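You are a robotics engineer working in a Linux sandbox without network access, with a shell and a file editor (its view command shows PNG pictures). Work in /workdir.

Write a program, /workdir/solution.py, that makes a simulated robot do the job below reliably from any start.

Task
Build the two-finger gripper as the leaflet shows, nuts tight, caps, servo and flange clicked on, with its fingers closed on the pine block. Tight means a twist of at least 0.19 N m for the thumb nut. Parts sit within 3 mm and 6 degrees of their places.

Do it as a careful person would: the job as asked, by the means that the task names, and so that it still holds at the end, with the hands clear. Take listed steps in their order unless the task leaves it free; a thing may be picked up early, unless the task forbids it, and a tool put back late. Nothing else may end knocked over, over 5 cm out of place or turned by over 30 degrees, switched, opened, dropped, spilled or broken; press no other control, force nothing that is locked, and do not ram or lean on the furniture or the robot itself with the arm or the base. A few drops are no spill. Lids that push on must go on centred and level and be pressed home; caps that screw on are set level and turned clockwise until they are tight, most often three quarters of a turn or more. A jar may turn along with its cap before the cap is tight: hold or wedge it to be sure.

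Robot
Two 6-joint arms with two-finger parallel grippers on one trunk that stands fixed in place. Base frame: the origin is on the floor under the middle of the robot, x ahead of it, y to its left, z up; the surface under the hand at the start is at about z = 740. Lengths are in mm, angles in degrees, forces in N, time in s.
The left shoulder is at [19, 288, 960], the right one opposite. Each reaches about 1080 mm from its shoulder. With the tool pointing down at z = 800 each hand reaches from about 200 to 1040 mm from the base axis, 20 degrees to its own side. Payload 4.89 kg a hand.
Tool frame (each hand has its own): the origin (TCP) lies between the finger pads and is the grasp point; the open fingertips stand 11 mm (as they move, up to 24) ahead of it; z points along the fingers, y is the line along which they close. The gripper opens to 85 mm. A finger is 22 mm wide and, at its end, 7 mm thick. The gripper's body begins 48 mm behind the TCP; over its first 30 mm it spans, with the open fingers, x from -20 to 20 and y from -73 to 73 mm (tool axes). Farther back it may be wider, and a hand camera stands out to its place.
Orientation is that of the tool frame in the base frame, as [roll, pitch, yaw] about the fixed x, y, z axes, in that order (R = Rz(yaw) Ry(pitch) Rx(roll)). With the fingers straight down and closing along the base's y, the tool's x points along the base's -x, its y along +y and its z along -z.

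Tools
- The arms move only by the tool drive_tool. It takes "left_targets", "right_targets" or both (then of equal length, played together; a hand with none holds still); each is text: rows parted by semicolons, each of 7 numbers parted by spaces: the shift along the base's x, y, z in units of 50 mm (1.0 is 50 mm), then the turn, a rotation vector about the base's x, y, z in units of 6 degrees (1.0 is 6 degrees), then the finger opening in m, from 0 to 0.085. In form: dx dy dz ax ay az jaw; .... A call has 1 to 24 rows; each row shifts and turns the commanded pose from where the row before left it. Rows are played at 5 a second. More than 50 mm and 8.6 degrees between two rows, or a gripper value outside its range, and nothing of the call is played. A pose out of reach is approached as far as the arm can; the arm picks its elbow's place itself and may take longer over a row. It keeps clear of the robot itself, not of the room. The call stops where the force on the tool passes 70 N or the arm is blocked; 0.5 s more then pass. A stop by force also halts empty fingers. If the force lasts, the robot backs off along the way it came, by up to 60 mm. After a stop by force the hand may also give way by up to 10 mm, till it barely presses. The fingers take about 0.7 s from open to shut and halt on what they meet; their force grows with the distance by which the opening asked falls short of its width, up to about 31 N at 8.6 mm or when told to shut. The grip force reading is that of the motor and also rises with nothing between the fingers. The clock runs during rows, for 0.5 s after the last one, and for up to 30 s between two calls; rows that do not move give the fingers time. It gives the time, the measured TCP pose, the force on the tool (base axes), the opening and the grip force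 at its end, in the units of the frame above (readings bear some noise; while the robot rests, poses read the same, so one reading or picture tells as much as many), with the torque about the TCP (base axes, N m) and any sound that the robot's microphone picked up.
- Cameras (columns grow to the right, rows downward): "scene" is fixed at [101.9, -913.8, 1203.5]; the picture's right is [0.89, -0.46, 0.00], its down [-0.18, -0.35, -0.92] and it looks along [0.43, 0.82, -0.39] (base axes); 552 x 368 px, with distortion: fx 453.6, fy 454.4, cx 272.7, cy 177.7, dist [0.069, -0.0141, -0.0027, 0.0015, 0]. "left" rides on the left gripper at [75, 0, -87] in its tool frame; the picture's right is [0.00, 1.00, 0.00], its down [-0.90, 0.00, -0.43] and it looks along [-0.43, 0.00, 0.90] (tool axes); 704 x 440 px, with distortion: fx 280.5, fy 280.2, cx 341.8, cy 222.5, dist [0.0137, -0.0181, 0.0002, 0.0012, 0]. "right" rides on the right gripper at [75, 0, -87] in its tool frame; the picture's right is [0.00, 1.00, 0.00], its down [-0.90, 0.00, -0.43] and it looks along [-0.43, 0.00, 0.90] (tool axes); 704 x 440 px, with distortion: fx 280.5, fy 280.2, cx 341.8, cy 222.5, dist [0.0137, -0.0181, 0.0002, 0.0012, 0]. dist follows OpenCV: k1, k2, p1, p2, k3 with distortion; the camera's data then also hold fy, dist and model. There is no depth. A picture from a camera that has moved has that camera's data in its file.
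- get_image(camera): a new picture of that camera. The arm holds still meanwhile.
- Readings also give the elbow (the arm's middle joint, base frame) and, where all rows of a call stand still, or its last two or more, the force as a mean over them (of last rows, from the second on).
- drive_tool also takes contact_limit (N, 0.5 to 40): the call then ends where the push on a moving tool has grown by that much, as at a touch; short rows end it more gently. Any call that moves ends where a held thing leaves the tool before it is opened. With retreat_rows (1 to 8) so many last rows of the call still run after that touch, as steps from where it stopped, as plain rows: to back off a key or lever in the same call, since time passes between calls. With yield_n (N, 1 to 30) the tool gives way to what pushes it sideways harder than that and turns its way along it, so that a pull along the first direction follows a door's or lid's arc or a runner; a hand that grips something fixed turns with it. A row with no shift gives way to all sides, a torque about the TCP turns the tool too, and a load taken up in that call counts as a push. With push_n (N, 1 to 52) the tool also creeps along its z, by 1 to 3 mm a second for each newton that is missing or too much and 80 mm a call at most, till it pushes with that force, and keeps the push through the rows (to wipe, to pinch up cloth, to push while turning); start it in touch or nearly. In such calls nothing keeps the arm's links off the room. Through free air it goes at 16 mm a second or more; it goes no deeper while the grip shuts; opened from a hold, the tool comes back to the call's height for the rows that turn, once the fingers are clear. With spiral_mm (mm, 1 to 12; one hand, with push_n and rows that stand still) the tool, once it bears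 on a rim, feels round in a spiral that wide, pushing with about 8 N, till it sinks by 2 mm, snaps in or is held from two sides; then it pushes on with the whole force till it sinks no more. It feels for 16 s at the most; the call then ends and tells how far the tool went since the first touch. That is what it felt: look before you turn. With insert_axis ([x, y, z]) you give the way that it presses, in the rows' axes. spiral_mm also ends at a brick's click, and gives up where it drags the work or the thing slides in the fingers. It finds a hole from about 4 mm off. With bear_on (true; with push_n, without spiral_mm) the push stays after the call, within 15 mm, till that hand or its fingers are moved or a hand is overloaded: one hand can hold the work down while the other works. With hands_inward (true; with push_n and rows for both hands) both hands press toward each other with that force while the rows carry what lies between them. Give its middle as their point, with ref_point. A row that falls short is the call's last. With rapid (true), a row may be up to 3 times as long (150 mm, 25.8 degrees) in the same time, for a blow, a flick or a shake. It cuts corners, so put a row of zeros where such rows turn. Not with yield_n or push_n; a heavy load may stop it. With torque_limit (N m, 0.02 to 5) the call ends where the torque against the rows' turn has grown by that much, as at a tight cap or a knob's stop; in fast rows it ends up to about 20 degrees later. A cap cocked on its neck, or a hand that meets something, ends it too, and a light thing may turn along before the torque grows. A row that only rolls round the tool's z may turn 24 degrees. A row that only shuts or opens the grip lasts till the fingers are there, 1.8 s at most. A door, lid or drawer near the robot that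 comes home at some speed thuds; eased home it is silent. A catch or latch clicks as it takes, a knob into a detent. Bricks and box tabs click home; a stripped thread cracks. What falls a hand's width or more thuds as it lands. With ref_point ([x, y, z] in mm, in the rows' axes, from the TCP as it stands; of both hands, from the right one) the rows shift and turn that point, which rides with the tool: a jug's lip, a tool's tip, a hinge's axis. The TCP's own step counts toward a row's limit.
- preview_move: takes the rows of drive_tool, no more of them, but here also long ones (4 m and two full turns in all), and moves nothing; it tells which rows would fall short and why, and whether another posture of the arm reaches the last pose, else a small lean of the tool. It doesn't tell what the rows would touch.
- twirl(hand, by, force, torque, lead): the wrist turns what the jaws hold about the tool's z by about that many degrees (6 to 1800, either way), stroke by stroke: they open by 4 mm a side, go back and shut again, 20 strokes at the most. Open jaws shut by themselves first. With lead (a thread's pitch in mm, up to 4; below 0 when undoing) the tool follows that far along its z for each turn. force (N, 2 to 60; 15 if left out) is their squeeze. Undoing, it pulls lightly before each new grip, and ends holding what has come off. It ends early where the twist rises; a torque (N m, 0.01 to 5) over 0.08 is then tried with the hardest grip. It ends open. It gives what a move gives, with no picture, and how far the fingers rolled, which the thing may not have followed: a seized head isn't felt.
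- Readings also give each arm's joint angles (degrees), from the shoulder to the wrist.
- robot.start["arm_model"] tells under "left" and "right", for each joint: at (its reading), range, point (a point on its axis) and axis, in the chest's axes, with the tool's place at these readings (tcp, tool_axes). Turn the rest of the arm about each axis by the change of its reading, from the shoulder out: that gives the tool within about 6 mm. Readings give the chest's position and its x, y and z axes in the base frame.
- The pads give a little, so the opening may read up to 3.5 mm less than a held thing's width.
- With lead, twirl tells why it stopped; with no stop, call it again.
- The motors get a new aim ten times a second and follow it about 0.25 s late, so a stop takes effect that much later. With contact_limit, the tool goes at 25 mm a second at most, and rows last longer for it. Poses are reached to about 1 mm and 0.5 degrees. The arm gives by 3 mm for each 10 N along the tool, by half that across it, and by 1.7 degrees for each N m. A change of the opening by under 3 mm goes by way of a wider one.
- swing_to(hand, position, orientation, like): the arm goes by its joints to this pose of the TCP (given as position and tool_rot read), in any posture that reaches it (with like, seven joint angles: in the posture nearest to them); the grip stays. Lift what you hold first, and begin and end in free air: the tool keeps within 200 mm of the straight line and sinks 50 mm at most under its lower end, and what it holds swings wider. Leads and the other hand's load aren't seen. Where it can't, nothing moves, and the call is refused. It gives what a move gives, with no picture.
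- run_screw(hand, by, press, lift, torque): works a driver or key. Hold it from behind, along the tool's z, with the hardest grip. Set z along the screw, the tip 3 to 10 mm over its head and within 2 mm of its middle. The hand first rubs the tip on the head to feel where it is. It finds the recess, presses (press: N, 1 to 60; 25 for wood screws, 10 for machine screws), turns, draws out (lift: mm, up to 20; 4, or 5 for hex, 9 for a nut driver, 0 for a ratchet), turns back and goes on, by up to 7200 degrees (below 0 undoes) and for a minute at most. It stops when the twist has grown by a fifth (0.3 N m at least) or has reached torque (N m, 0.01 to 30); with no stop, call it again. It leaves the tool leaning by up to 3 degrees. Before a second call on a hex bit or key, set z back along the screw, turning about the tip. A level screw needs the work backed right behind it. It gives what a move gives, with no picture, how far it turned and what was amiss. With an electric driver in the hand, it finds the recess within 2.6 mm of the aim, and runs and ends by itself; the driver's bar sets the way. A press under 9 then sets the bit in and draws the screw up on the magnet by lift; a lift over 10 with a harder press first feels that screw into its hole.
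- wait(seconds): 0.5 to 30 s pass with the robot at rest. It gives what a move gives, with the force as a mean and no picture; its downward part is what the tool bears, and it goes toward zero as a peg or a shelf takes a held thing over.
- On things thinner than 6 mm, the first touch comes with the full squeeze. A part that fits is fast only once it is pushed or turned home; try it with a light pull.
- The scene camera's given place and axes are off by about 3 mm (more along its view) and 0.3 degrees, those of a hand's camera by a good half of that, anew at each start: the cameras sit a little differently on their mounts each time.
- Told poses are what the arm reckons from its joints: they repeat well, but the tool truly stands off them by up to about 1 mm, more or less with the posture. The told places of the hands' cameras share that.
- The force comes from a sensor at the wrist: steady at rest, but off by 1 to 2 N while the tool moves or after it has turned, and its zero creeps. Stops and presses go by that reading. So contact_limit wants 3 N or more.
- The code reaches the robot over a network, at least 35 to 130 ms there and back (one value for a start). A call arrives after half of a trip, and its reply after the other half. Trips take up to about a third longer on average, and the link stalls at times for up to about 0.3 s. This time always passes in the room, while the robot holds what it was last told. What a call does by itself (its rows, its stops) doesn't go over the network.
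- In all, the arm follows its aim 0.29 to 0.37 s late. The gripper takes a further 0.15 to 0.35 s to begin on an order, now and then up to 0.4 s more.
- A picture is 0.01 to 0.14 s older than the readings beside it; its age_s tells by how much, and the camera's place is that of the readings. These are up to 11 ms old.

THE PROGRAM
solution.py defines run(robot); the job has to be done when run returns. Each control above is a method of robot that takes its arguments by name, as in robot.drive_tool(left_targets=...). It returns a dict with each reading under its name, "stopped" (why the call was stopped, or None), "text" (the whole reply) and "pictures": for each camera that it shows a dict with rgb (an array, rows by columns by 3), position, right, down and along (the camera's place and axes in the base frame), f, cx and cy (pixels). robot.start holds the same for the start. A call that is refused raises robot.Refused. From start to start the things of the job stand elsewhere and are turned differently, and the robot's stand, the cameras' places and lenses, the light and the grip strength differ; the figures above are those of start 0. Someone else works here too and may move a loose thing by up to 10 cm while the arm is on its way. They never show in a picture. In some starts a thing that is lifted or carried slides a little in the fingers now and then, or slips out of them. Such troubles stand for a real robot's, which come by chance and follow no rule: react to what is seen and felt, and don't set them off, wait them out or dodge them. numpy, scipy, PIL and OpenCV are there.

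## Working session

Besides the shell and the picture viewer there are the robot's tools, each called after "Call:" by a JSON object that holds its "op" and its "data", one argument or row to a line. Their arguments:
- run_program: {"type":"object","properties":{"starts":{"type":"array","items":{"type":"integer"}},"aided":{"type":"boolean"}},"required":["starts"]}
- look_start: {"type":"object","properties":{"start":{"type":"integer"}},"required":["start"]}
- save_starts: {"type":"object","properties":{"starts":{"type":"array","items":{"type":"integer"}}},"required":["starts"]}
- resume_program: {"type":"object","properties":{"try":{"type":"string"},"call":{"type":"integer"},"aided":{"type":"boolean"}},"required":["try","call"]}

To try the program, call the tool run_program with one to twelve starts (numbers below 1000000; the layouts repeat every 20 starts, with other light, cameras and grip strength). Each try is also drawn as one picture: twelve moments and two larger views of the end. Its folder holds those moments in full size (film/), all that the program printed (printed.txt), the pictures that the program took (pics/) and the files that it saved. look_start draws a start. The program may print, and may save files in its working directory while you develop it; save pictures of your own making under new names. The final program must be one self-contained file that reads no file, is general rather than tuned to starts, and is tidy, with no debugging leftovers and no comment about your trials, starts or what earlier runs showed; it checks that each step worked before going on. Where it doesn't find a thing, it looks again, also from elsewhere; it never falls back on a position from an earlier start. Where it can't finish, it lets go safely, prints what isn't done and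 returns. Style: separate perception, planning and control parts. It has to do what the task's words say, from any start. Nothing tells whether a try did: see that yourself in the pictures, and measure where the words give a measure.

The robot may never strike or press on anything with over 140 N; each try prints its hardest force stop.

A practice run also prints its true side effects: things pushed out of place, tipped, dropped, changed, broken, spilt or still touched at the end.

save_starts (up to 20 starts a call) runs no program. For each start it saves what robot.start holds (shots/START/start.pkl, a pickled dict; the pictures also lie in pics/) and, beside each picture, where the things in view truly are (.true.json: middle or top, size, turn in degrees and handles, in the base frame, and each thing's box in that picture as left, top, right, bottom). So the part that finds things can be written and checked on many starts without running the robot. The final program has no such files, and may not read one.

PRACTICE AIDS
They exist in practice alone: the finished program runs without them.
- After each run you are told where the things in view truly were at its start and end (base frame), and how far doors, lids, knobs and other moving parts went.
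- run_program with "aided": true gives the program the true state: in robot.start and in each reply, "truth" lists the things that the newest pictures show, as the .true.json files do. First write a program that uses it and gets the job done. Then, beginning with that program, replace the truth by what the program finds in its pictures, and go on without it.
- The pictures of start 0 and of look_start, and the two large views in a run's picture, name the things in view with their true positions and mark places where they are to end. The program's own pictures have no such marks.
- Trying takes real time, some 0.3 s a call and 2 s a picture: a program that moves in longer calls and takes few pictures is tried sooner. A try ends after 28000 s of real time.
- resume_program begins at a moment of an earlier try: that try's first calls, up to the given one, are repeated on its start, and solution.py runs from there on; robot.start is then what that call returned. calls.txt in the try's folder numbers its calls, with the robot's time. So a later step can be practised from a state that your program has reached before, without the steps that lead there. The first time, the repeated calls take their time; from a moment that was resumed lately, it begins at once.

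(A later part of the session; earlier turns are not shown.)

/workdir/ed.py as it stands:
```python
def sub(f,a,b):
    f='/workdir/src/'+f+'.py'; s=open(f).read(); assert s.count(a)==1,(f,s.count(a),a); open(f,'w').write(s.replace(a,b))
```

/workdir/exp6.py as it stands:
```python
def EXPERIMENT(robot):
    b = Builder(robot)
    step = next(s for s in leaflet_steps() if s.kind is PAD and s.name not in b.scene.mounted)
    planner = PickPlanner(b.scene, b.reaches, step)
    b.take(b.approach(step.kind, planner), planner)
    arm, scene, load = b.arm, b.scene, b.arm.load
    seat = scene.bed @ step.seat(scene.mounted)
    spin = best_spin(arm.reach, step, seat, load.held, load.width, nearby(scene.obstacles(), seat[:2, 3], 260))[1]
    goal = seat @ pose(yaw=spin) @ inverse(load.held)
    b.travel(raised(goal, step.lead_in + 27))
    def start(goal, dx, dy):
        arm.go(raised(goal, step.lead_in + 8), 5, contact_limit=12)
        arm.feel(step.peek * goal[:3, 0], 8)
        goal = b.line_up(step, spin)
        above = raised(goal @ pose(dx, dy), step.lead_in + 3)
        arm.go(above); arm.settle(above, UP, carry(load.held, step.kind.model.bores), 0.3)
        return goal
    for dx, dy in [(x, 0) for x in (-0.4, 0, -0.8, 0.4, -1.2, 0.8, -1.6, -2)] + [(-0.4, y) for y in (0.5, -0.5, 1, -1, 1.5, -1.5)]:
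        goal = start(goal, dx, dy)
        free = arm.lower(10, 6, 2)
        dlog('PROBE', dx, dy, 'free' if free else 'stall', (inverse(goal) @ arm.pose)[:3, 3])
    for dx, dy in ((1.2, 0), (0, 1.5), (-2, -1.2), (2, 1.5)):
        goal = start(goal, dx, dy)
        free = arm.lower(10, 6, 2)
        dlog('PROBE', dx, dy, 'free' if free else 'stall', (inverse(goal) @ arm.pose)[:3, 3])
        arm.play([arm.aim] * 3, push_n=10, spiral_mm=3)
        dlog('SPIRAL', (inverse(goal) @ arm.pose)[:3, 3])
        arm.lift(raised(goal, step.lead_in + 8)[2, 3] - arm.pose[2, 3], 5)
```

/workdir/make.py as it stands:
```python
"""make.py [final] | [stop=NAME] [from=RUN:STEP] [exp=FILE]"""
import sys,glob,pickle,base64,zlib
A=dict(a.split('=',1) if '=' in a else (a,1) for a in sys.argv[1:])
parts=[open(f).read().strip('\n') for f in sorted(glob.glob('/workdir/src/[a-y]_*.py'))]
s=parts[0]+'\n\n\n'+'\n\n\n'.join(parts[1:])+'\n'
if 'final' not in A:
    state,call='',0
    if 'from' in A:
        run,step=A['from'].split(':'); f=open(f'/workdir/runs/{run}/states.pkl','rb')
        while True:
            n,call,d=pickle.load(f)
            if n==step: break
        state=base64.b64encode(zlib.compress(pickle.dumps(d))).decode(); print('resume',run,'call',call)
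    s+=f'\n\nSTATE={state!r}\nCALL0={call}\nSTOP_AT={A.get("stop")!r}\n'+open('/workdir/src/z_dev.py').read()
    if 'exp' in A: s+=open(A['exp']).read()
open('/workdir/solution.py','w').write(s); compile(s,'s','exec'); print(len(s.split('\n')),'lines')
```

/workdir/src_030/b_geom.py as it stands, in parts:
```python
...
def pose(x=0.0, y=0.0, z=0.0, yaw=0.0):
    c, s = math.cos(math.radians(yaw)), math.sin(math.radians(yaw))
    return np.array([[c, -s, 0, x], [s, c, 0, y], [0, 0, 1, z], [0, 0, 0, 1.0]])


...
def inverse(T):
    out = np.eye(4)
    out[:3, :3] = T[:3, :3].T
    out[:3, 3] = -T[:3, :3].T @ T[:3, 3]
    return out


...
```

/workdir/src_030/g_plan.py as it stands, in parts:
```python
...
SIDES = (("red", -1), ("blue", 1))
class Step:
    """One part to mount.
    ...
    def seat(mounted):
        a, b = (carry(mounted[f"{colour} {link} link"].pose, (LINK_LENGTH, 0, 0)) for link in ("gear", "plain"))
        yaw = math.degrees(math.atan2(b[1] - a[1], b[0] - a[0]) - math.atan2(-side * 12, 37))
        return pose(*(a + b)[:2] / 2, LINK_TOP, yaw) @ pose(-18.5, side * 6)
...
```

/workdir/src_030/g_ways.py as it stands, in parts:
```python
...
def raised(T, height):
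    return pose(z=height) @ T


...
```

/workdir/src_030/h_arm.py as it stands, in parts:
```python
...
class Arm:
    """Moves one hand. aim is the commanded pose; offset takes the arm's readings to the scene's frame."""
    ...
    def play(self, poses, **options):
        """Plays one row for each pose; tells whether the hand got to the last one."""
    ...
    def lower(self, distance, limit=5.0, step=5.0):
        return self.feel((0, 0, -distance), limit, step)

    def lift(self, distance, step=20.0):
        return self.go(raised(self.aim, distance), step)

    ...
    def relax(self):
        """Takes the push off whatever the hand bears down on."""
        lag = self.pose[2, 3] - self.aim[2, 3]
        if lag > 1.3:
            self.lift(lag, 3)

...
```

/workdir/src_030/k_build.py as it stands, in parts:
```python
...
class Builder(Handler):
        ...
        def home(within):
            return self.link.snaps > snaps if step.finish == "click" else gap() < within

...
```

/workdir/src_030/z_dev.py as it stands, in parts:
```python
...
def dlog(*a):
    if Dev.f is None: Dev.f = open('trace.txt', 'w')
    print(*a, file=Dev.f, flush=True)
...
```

Call:
{"op": "resume_program", "data": {
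  "try": "030_start85",
  "call": 393
}}

```text
start 85: the program ran to its end; ended at 1250 s after 190 calls; force stops 0; side effects: fg pad1 is still touched; picture: runs/031_start85/film.png
truly, at the start (base frame, mm): blue gear link middle [602.0, 268.0, 754.0], turned 118.0 degrees; plain link middle [662.0, -93.0, 754.0], turned -68.0 degrees; blue finger middle [433.0, 262.0, 756.0], turned -75.0 degrees; finger pad middle [394.0, 136.0, 752.0], turned 0.0 degrees; red gear link middle [619.0, -269.0, 754.0], turned -131.0 degrees; plain link middle [351.0, -253.0, 754.0], turned -90.0 degrees; red finger middle [577.0, -485.0, 756.0], turned 55.0 degrees; finger pad middle [392.0, -539.0, 752.0], turned 37.0 degrees; drive pinion middle [514.0, 277.0, 752.0], turned -75.0 degrees; gear cover middle [429.0, 433.0, 747.0], turned -20.0 degrees; pine block middle [436.0, -402.0, 786.0], turned 85.0 degrees; pivot cap middle [366.0, 298.0, 748.0], turned 41.0 degrees; pivot cap middle [353.0, 259.0, 748.0], turned -175.0 degrees; thumb nut middle [377.0, -56.0, 749.0], turned -78.0 degrees; pivot cap middle [407.0, -120.0, 748.0], turned 53.0 degrees; pivot cap middle [451.0, -282.0, 748.0], turned -66.0 degrees
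truly, at the end (base frame, mm): blue gear link middle [580.0, 25.0, 770.0], turned -52.0 degrees; plain link middle [573.0, -19.0, 770.0], turned -53.0 degrees; blue finger middle [596.0, -58.0, 782.0], turned -91.0 degrees; finger pad middle [394.0, 136.0, 752.0], turned 0.0 degrees; red gear link middle [510.0, 25.0, 770.0], turned -126.0 degrees; plain link middle [517.0, -19.0, 770.0], turned -126.0 degrees; red finger middle [495.0, -58.0, 782.0], turned -89.0 degrees; finger pad middle [504.0, -103.0, 819.0], turned 91.0 degrees; drive pinion middle [557.0, 77.0, 768.0], turned -89.0 degrees; gear cover middle [545.0, 52.0, 774.0], turned -90.0 degrees; pine block middle [436.0, -402.0, 786.0], turned 85.0 degrees; pivot cap middle [501.0, -41.0, 784.0], turned -57.0 degrees; pivot cap middle [488.0, -4.0, 784.0], turned -140.0 degrees; pivot cap middle [590.0, -41.0, 784.0], turned 33.0 degrees; pivot cap middle [603.0, -4.0, 784.0], turned -84.0 degrees; servo motor middle [557.0, 67.0, 796.0], turned -90.0 degrees
calls 583 step  real 1630
```

```bash
cd /workdir && grep -E "PROBE|SPIRAL|TROUBLE|Error" runs/031_start85/trace.txt | cut -c1-160; grep -E "spiral_mm" runs/031_start85/trace.txt | cut -c1-420; grep -E "mounted red finger" runs/031_start85/trace.txt | cut -c1-70
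```

```text
PROBE -0.4 0 stall [-0.16 -0.19 19.71]
PROBE 0 0 stall [ 0.28 -0.93 20.17]
PROBE -0.8 0 stall [-0.03 -0.6  20.33]
PROBE 0.4 0 stall [ 0.21 -0.01 19.55]
PROBE -1.2 0 stall [-0.62 -0.08 19.67]
PROBE 0.8 0 stall [ 0.46 -0.2  19.9 ]
PROBE -1.6 0 stall [-1.86 -0.56 21.26]
PROBE -2 0 stall [-1.98  0.39 21.2 ]
PROBE -0.4 0.5 stall [-0.9   0.52 19.85]
PROBE -0.4 -0.5 stall [-0.42 -0.59 20.01]
PROBE -0.4 1 stall [-0.17  0.74 19.28]
PROBE -0.4 -1 stall [-0.37 -0.7  19.84]
PROBE -0.4 1.5 stall [-0.64  1.24 19.31]
PROBE -0.4 -1.5 stall [-0.54 -1.56 20.83]
PROBE 1.2 0 stall [ 1.28  0.08 18.77]
SPIRAL [ 1.57 -3.09 -0.92]
PROBE 0 1.5 stall [-0.35  0.85 19.64]
SPIRAL [ 0.05  0.48 -0.96]
PROBE -2 -1.2 stall [-3.23 -1.3  20.9 ]
SPIRAL [-2.9  -4.5  20.92]
PROBE 2 1.5 stall [ 1.14  1.52 19.18]
SPIRAL [ 0.32  0.96 -0.85]
   547 t1186.0 r  n3 d[0. 0. 0.] w[0. 0. 0.] j7.8 {'push_n': 10, 'spiral_mm': 3} -> [502.5 -99.4 806. ] y90.5 F [-4.0, 3.8, 8.3] M [0.2, 0.1, 0.1] o 19.9 31.2  the right tool went since the first touch: [2.9, 1.1, -0.2]
   559 t1202.5 r  n3 d[0. 0. 0.] w[0. 0. 0.] j7.8 {'push_n': 10, 'spiral_mm': 3} -> [ 501.9 -101.5  806. ] y90.1 F [-0.1, 0.7, 0.9] M [-0.04, -0.04, 0.01] o 19.9 30.9 STOP the right tool went since the first touch: [0.6, -0.1, -20.4] | stopped in row 3 (right hand): it sank and bears again, or is held from two sides; the commanded pose is now the measured one
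   573 t1235.3 r  n3 d[0. 0. 0.] w[0. 0. 0.] j7.8 {'push_n': 10, 'spiral_mm': 3} -> [ 506.1 -104.9  827.9] y88.9 F [-2.4, 1.5, 7.6] M [0.2, 0.04, 0.02] o 19.9 30.7  the right tool went since the first touch: [3.0, 0.2, 0.0]
   582 t1248.2 r  n3 d[0. 0. 0.] w[0. 0. 0.] j7.8 {'push_n': 10, 'spiral_mm': 3} -> [ 503.9 -101.9  805.9] y90.9 F [0.4, -0.2, 1.1] M [0.08, -0.04, -0.01] o 19.9 31.2 STOP the right tool went since the first touch: [0.1, -1.3, -19.0] | stopped in row 3 (right hand): it sank and bears again, or is held from two sides; the commanded pose is now the measured one
 mounted red finger [ 40.55 -61.37  26.3 ] 0.32 was [ 41.01 -60.76  26
 mounted red finger [ 40.74 -61.44  26.3 ] 0.49 was [ 40.55 -61.37  26
 mounted red finger [ 40.89 -61.34  26.3 ] 0.63 was [ 40.74 -61.44  26
 mounted red finger [ 40.97 -61.29  26.3 ] 0.54 was [ 40.89 -61.34  26
 mounted red finger [ 41.04 -61.44  26.3 ] 0.67 was [ 40.97 -61.29  26
 mounted red finger [ 41.34 -60.79  26.3 ] 0.24 was [ 41.04 -61.44  26
 mounted red finger [ 41.32 -61.05  26.3 ] 0.51 was [ 41.34 -60.79  26
 mounted red finger [ 41.4  -61.04  26.3 ] 0.57 was [ 41.32 -61.05  26
 mounted red finger [ 41.28 -61.    26.3 ] 0.62 was [ 41.4  -61.04  26
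 mounted red finger [ 41.65 -60.91  26.3 ] 0.47 was [ 41.28 -61.    26
 mounted red finger [ 41.68 -60.74  26.3 ] 0.37 was [ 41.65 -60.91  26
 mounted red finger [ 42.1 -60.2  26.3] 0.07 was [ 41.68 -60.74  26.3 
 mounted red finger [ 41.93 -60.14  26.3 ] -0.02 was [ 42.1 -60.2  26.
 mounted red finger [ 42.44 -59.29  26.3 ] -0.78 was [ 41.93 -60.14  2
 mounted red finger [ 42.46 -58.81  26.3 ] -0.60 was [ 42.44 -59.29  2
 mounted red finger [ 43.45 -57.28  26.3 ] 0.18 was [ 42.46 -58.81  26
 mounted red finger [ 43.99 -56.94  26.3 ] -0.42 was [ 43.45 -57.28  2
 mounted red finger [ 44.5  -55.78  26.3 ] 0.72 was [ 43.99 -56.94  26
```

```bash
cd /workdir && grep -E "^ +(546|547|548|549|573|574|575) " runs/031_start85/trace.txt | sed -e 's/ M \[[^]]*\]//; s/  */ /g' | cut -c1-170
```

```text
 546 t1167.0 r n5 d[ 0. 0. -10.] w[0. 0. 0.] j7.8 {'contact_limit': 6} -> [499.4 -99.2 825.7] y89.1 F [-0.3, 0.5, -0.3] o 19.9 31.0 STOP stopped in row 5 (right hand): th
 547 t1186.0 r n3 d[0. 0. 0.] w[0. 0. 0.] j7.8 {'push_n': 10, 'spiral_mm': 3} -> [502.5 -99.4 806. ] y90.5 F [-4.0, 3.8, 8.3] o 19.9 31.2 the right tool went since the fi
 548 t1188.1 r n7 d[ 0. 0. 30.97] w[0. 0. 0.] j7.8 -> [ 503.4 -100.8 834.2] y89.2 F [0.2, -0.3, -0.5] o 19.9 31.1 
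 549 t1189.1 r n1 d[-3.11 -1.5 0. ] w[-0.48 -0.2 -1.38] j7.8 {'contact_limit': 12} -> [ 500.7 -102.4 834.3] y87.9 F [-0.2, 0.6, 0.3] o 19.9 30.8 
 573 t1235.3 r n3 d[0. 0. 0.] w[0. 0. 0.] j7.8 {'push_n': 10, 'spiral_mm': 3} -> [ 506.1 -104.9 827.9] y88.9 F [-2.4, 1.5, 7.6] o 19.9 30.7 the right tool went since the 
 574 t1236.4 r n2 d[0. 0. 9.04] w[0. 0. 0.] j7.8 -> [ 506.1 -105.3 833.7] y89.4 F [-0.4, -0.2, 0.2] o 19.9 30.9 
 575 t1237.6 r n2 d[-4.55 2.45 0. ] w[-0.76 0.13 0.47] j7.8 {'contact_limit': 12} -> [ 501.9 -103.1 833.4] y89.9 F [0.4, -0.2, -0.7] o 19.9 30.7 
```

```bash
cd /workdir && python - <<'EOF'
s=open('exp6.py').read()
s=s[:s.index("    for dx, dy in [(x, 0)")]+'''    for k, (dx, dy) in enumerate(((0, 0), (-0.6, -0.6), (0.6, 0.6), (-0.6, 0.6), (0.6, -0.6), (-1, 0), (0, -1), (0, 0), (1, 0), (0, 1))):
        goal = start(goal, dx, dy)
        gap = lambda: arm.pose[2, 3] - goal[2, 3]
        arm.lower(gap() + 4, 7, 2)
        dlog('PROBE', dx, dy, '7N', (inverse(goal) @ arm.pose)[:3, 3])
        if gap() > 4.5:
            arm.lower(gap() + 6, 15, 1.5); arm.relax()
            dlog('PROBE      15N', (inverse(goal) @ arm.pose)[:3, 3])
        if gap() > 4.5:
            arm.play([arm.aim] * 3, push_n=12, spiral_mm=2)
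            dlog('SPIRAL', (inverse(goal) @ arm.pose)[:3, 3])
        if gap() < 4.5 and k < 4:
            arm.lift(12, 2); dlog('PULL', b.link.readings[arm.side + '_ft_force'], gap())
            arm.lift(-6, 2); dlog('PUSH', b.link.readings[arm.side + '_ft_force'], gap())
        arm.lift(raised(goal, step.lead_in + 8)[2, 3] - arm.pose[2, 3], 5)
'''
open('exp7.py','w').write(s)
EOF
python make.py 'from=030_start85:red pad' exp=exp7.py
```

```text
resume 030_start85 call 393
2672 lines
```

Call:
{"op": "resume_program", "data": {
  "try": "030_start85",
  "call": 393
}}

```text
start 85: the program ran to its end; ended at 1196 s after 120 calls; force stops 0; side effects: fg pad1 is still touched; picture: runs/032_start85/film.png
truly, at the start (base frame, mm): blue gear link middle [602.0, 268.0, 754.0], turned 118.0 degrees; plain link middle [662.0, -93.0, 754.0], turned -68.0 degrees; blue finger middle [433.0, 262.0, 756.0], turned -75.0 degrees; finger pad middle [394.0, 136.0, 752.0], turned 0.0 degrees; red gear link middle [619.0, -269.0, 754.0], turned -131.0 degrees; plain link middle [351.0, -253.0, 754.0], turned -90.0 degrees; red finger middle [577.0, -485.0, 756.0], turned 55.0 degrees; finger pad middle [392.0, -539.0, 752.0], turned 37.0 degrees; drive pinion middle [514.0, 277.0, 752.0], turned -75.0 degrees; gear cover middle [429.0, 433.0, 747.0], turned -20.0 degrees; pine block middle [436.0, -402.0, 786.0], turned 85.0 degrees; pivot cap middle [366.0, 298.0, 748.0], turned 41.0 degrees; pivot cap middle [353.0, 259.0, 748.0], turned -175.0 degrees; thumb nut middle [377.0, -56.0, 749.0], turned -78.0 degrees; pivot cap middle [407.0, -120.0, 748.0], turned 53.0 degrees; pivot cap middle [451.0, -282.0, 748.0], turned -66.0 degrees
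truly, at the end (base frame, mm): plain link middle [572.0, -20.0, 770.0], turned -57.0 degrees; blue finger middle [594.0, -60.0, 782.0], turned -88.0 degrees; finger pad middle [394.0, 136.0, 752.0], turned 0.0 degrees; red gear link middle [512.0, 24.0, 770.0], turned -121.0 degrees; plain link middle [519.0, -21.0, 770.0], turned -120.0 degrees; red finger middle [500.0, -62.0, 782.0], turned -89.0 degrees; finger pad middle [503.0, -105.0, 821.0], turned 89.0 degrees; gear cover middle [545.0, 52.0, 774.0], turned -90.0 degrees; pine block middle [436.0, -402.0, 786.0], turned 85.0 degrees; pivot cap middle [506.0, -45.0, 785.0], turned -47.0 degrees; pivot cap middle [493.0, -8.0, 785.0], turned -131.0 degrees; pivot cap middle [587.0, -43.0, 784.0], turned 30.0 degrees; pivot cap middle [598.0, -6.0, 784.0], turned -89.0 degrees; servo motor middle [557.0, 67.0, 796.0], turned -90.0 degrees; wrist flange middle [545.0, 162.0, 782.0], turned -90.0 degrees; tennis ball middle [769.0, -303.0, 777.0], turned -93.0 degrees
calls 513 step  real 400
```

```bash
cd /workdir && d=$(ls -d runs/*_start85 | tail -1) && echo $d && grep -E "PROBE|SPIRAL|TROUBLE|Error|PULL|PUSH" $d/trace.txt | cut -c1-160; grep -E "spiral_mm" $d/trace.txt | sed -e 's/.*-> //' | cut -c1-220; grep -E "mounted red finger" $d/trace.txt | cut -c20-50 | tr '\n' ';'
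```

```text
runs/032_start85
PROBE 0 0 7N [-0.19 -0.18 19.87]
PROBE      15N [-0.26 -0.18 18.47]
SPIRAL [-1.36  0.62 -0.45]
PULL [3.7, 4.0, -3.1] 6.069422512209144
PUSH [2.1, 2.2, 0.0] 1.9694225122092348
PROBE -0.6 -0.6 7N [-0.66 -0.45 19.96]
PROBE      15N [-0.46 -0.65 19.67]
SPIRAL [-1.45  0.27 -0.66]
PULL [0.3, 0.0, -0.2] 11.071714642620805
PUSH [0.0, 0.2, -0.1] 5.871714642620873
PROBE 0.6 0.6 7N [ 1.01  0.59 -0.23]
PULL [-0.5, -0.3, -0.7] 11.746967174590623
PUSH [-0.9, 0.1, -0.3] 5.746967174590623
PROBE -0.6 0.6 7N [-0.12  0.03 19.34]
PROBE      15N [ 0.12  0.01 -0.36]
PULL [0.1, -0.2, -0.5] 10.940995746102885
PUSH [-0.1, -0.5, 0.0] 5.2409957461029535
PROBE 0.6 -0.6 7N [-0.04 -0.49 19.47]
PROBE      15N [ 0.65 -0.81 -0.31]
PROBE -1 0 7N [-0.15 -0.09 19.44]
PROBE      15N [-0.35  0.11 19.33]
SPIRAL [-1.33  0.88 -1.2 ]
PROBE 0 -1 7N [-2.29 -1.4   9.05]
PROBE      15N [-2.71 -1.81  5.15]
SPIRAL [-2.6  -0.62 -0.26]
PROBE 0 0 7N [-0.06 -0.19  5.88]
PROBE      15N [-0.22 -0.3   3.28]
PROBE 1 0 7N [ 0.41 -0.25 19.48]
PROBE      15N [ 0.8  -0.41 -0.02]
PROBE 0 1 7N [0.57 0.64 3.15]
[ 497.8 -100.6  807.3] y88.8 F [3.5, -0.3, 7.1] M [0.13, 0.06, -0.06] o 19.9 30.7  the right tool went since the first touch: [-1.1, -1.1, 0.1]
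[ 501.  -101.8  807.1] y91.2 F [-0.4, 0.4, 1.7] M [-0.04, 0.06, 0.01] o 19.9 31.1 STOP the right tool went since the first touch: [-1.0, -0.7, -20.0] | stopped in row 3 (right hand): it sank and bears again, or is held f
[ 500.9 -104.2  807. ] y88.4 F [0.5, 1.3, 0.9] M [-0.07, 0.09, 0.01] o 19.9 30.7 STOP the right tool went since the first touch: [-1.1, -1.4, -20.5] | stopped in row 3 (right hand): it sank and bears again, or is held fr
[ 502.5 -105.1  808.1] y89.4 F [-0.1, -0.7, 1.1] M [0.15, -0.01, 0.0] o 19.9 31.0 STOP the right tool went since the first touch: [-0.9, 0.0, -5.1] | stopped in row 3 (right hand): it sank and bears again, or is held fro
 [ 40.56 -61.25  26.3 ] 0.24 wa; [ 42.12 -59.83  26.3 ] 1.16 wa; [ 42.96 -58.95  26.3 ] 0.33 wa; [ 42.98 -58.61  26.3 ] 0.10 wa; [ 43.53 -57.92  26.3 ] -0.32 w; [ 44.03 -57.53  26.3 ] 0.09 wa; [ 43.84 -57.41  26.3 ] 0.18 wa; [ 44.86 -55.05  26.3 ] -0.61 w; [ 45.96 -54.54  26.3 ] -0.68 w; [ 46.21 -53.58  26.3 ] -0.93 w;
```

```bash
cd /workdir && python - <<'EOF'
from ed import sub
sub('g_plan', '''    how far above its seat it can first touch; finish is "drop", "click" or "screw"; peek is how
    far the hand has to go aside for its camera to see the seat.
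    """

    def __init__(self, name, kind, seat, lead_in, finish="drop", rests_on=(), peek=0.0):
        self.name, self.kind, self.seat = name, kind, seat
        self.lead_in, self.finish, self.rests_on, self.peek = lead_in, finish, rests_on, peek
''', '''    how far above its seat it can first touch; finish is "drop", "click" or "screw"; peek is how
    far the hand has to go aside for its camera to see the seat; search is how far round it may
    feel for the seat if it sticks on the rim.
    """

    def __init__(self, name, kind, seat, lead_in, finish="drop", rests_on=(), peek=0.0, search=0.0):
        self.name, self.kind, self.seat, self.lead_in = name, kind, seat, lead_in
        self.finish, self.rests_on, self.peek, self.search = finish, rests_on, peek, search
''')
sub('g_plan', '''rests_on=[f"{colour} finger"], peek=42) for colour, side in SIDES]''', '''rests_on=[f"{colour} finger"], peek=42, search=2) for colour, side in SIDES]''')
sub('h_arm', '''    def lift(self, distance, step=20.0):
''', '''    def feel_round(self, radius, force):
        """Lets a held part that bears on a rim feel round for its seat, and pushes it home."""
        self.play([self.aim] * 3, push_n=force, spiral_mm=radius)

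    def lift(self, distance, step=20.0):
''')
sub('k_build', '''                arm.relax()
        return home(step.lead_in + 1''', '''                arm.relax()
        if step.search and self.ENGAGED < gap() < step.lead_in - 1:
            arm.feel_round(step.search, 12)
        return home(step.lead_in + 1''')
EOF
python make.py 'from=030_start85:red pad'
```

```text
resume 030_start85 call 393
2646 lines
```

Call:
{"op": "resume_program", "data": {
  "try": "030_start85",
  "call": 393
}}

```text
start 85: the program ran to its end; ended at 1160 s after 101 calls; force stops 0; side effects: none; picture: runs/033_start85/film.png
truly, at the start (base frame, mm): blue gear link middle [602.0, 268.0, 754.0], turned 118.0 degrees; plain link middle [662.0, -93.0, 754.0], turned -68.0 degrees; blue finger middle [433.0, 262.0, 756.0], turned -75.0 degrees; finger pad middle [394.0, 136.0, 752.0], turned 0.0 degrees; red gear link middle [619.0, -269.0, 754.0], turned -131.0 degrees; plain link middle [351.0, -253.0, 754.0], turned -90.0 degrees; red finger middle [577.0, -485.0, 756.0], turned 55.0 degrees; finger pad middle [392.0, -539.0, 752.0], turned 37.0 degrees; drive pinion middle [514.0, 277.0, 752.0], turned -75.0 degrees; gear cover middle [429.0, 433.0, 747.0], turned -20.0 degrees; pine block middle [436.0, -402.0, 786.0], turned 85.0 degrees; pivot cap middle [366.0, 298.0, 748.0], turned 41.0 degrees; pivot cap middle [353.0, 259.0, 748.0], turned -175.0 degrees; thumb nut middle [377.0, -56.0, 749.0], turned -78.0 degrees; pivot cap middle [407.0, -120.0, 748.0], turned 53.0 degrees; pivot cap middle [451.0, -282.0, 748.0], turned -66.0 degrees
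truly, at the end (base frame, mm): blue gear link middle [578.0, 24.0, 770.0], turned -60.0 degrees; plain link middle [571.0, -21.0, 770.0], turned -60.0 degrees; blue finger middle [590.0, -62.0, 782.0], turned -91.0 degrees; finger pad middle [582.0, -106.0, 788.0], turned 90.0 degrees; red gear link middle [512.0, 25.0, 770.0], turned -121.0 degrees; plain link middle [519.0, -20.0, 770.0], turned -121.0 degrees; red finger middle [499.0, -61.0, 782.0], turned -90.0 degrees; finger pad middle [507.0, -105.0, 788.0], turned 90.0 degrees; gear cover middle [545.0, 52.0, 774.0], turned -90.0 degrees; pine block middle [544.0, -125.0, 796.0], turned 90.0 degrees; pivot cap middle [505.0, -44.0, 784.0], turned -52.0 degrees; pivot cap middle [493.0, -7.0, 784.0], turned -134.0 degrees; thumb nut middle [545.0, -18.0, 783.0], turned -86.0 degrees; pivot cap middle [584.0, -45.0, 784.0], turned 26.0 degrees; pivot cap middle [596.0, -8.0, 784.0], turned -91.0 degrees; thumb nut middle [545.0, 122.0, 783.0], turned -116.0 degrees
calls 494 step end real 260
```

```bash
cd /workdir && d=$(ls -d runs/*_start85 | tail -1) && echo $d && grep -E "STEP|TROUBLE|Error|^ finger|mounted (red|blue) pad" $d/trace.txt | cut -c1-120 | head -12; grep -E "spiral_mm" $d/trace.txt | sed -e 's/.*-> //' | cut -c1-200
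```

```text
runs/033_start85
STEP red pad call 393 real 1 cpu 0
 mounted red pad [139.49 -46.24  36.3 ] -179.66 was [139.16 -46.9   36.3 ] -179.75 0.84
STEP blue pad call 416 real 58 cpu 2
 mounted blue pad [138.96  46.98  36.3 ] 0.36 was [139.71  47.71  36.3 ] 0.54 0.81
STEP pine block call 440 real 120 cpu 4
STEP end call 465
 mounted red pad [145.35 -41.94  36.3 ] -1.70 was [145.88 -38.29  36.3 ] 0.13 0.77
 finger red [31.16  5.32  1.  ]
 mounted blue pad [146.35  40.6   36.3 ] 1.09 was [145.83  38.45  36.3 ] 0.05 0.61
 finger blue [29.65  3.    1.  ]
 mounted red pad [145.11 -38.28  36.3 ] -0.17 was [145.35 -41.94  36.3 ] -1.70 0.80
 finger red [31.31 -0.01  1.  ]
```

```bash
cd /workdir && python make.py && rm -rf src_034 && cp -r src src_034
```

```text
2646 lines
```

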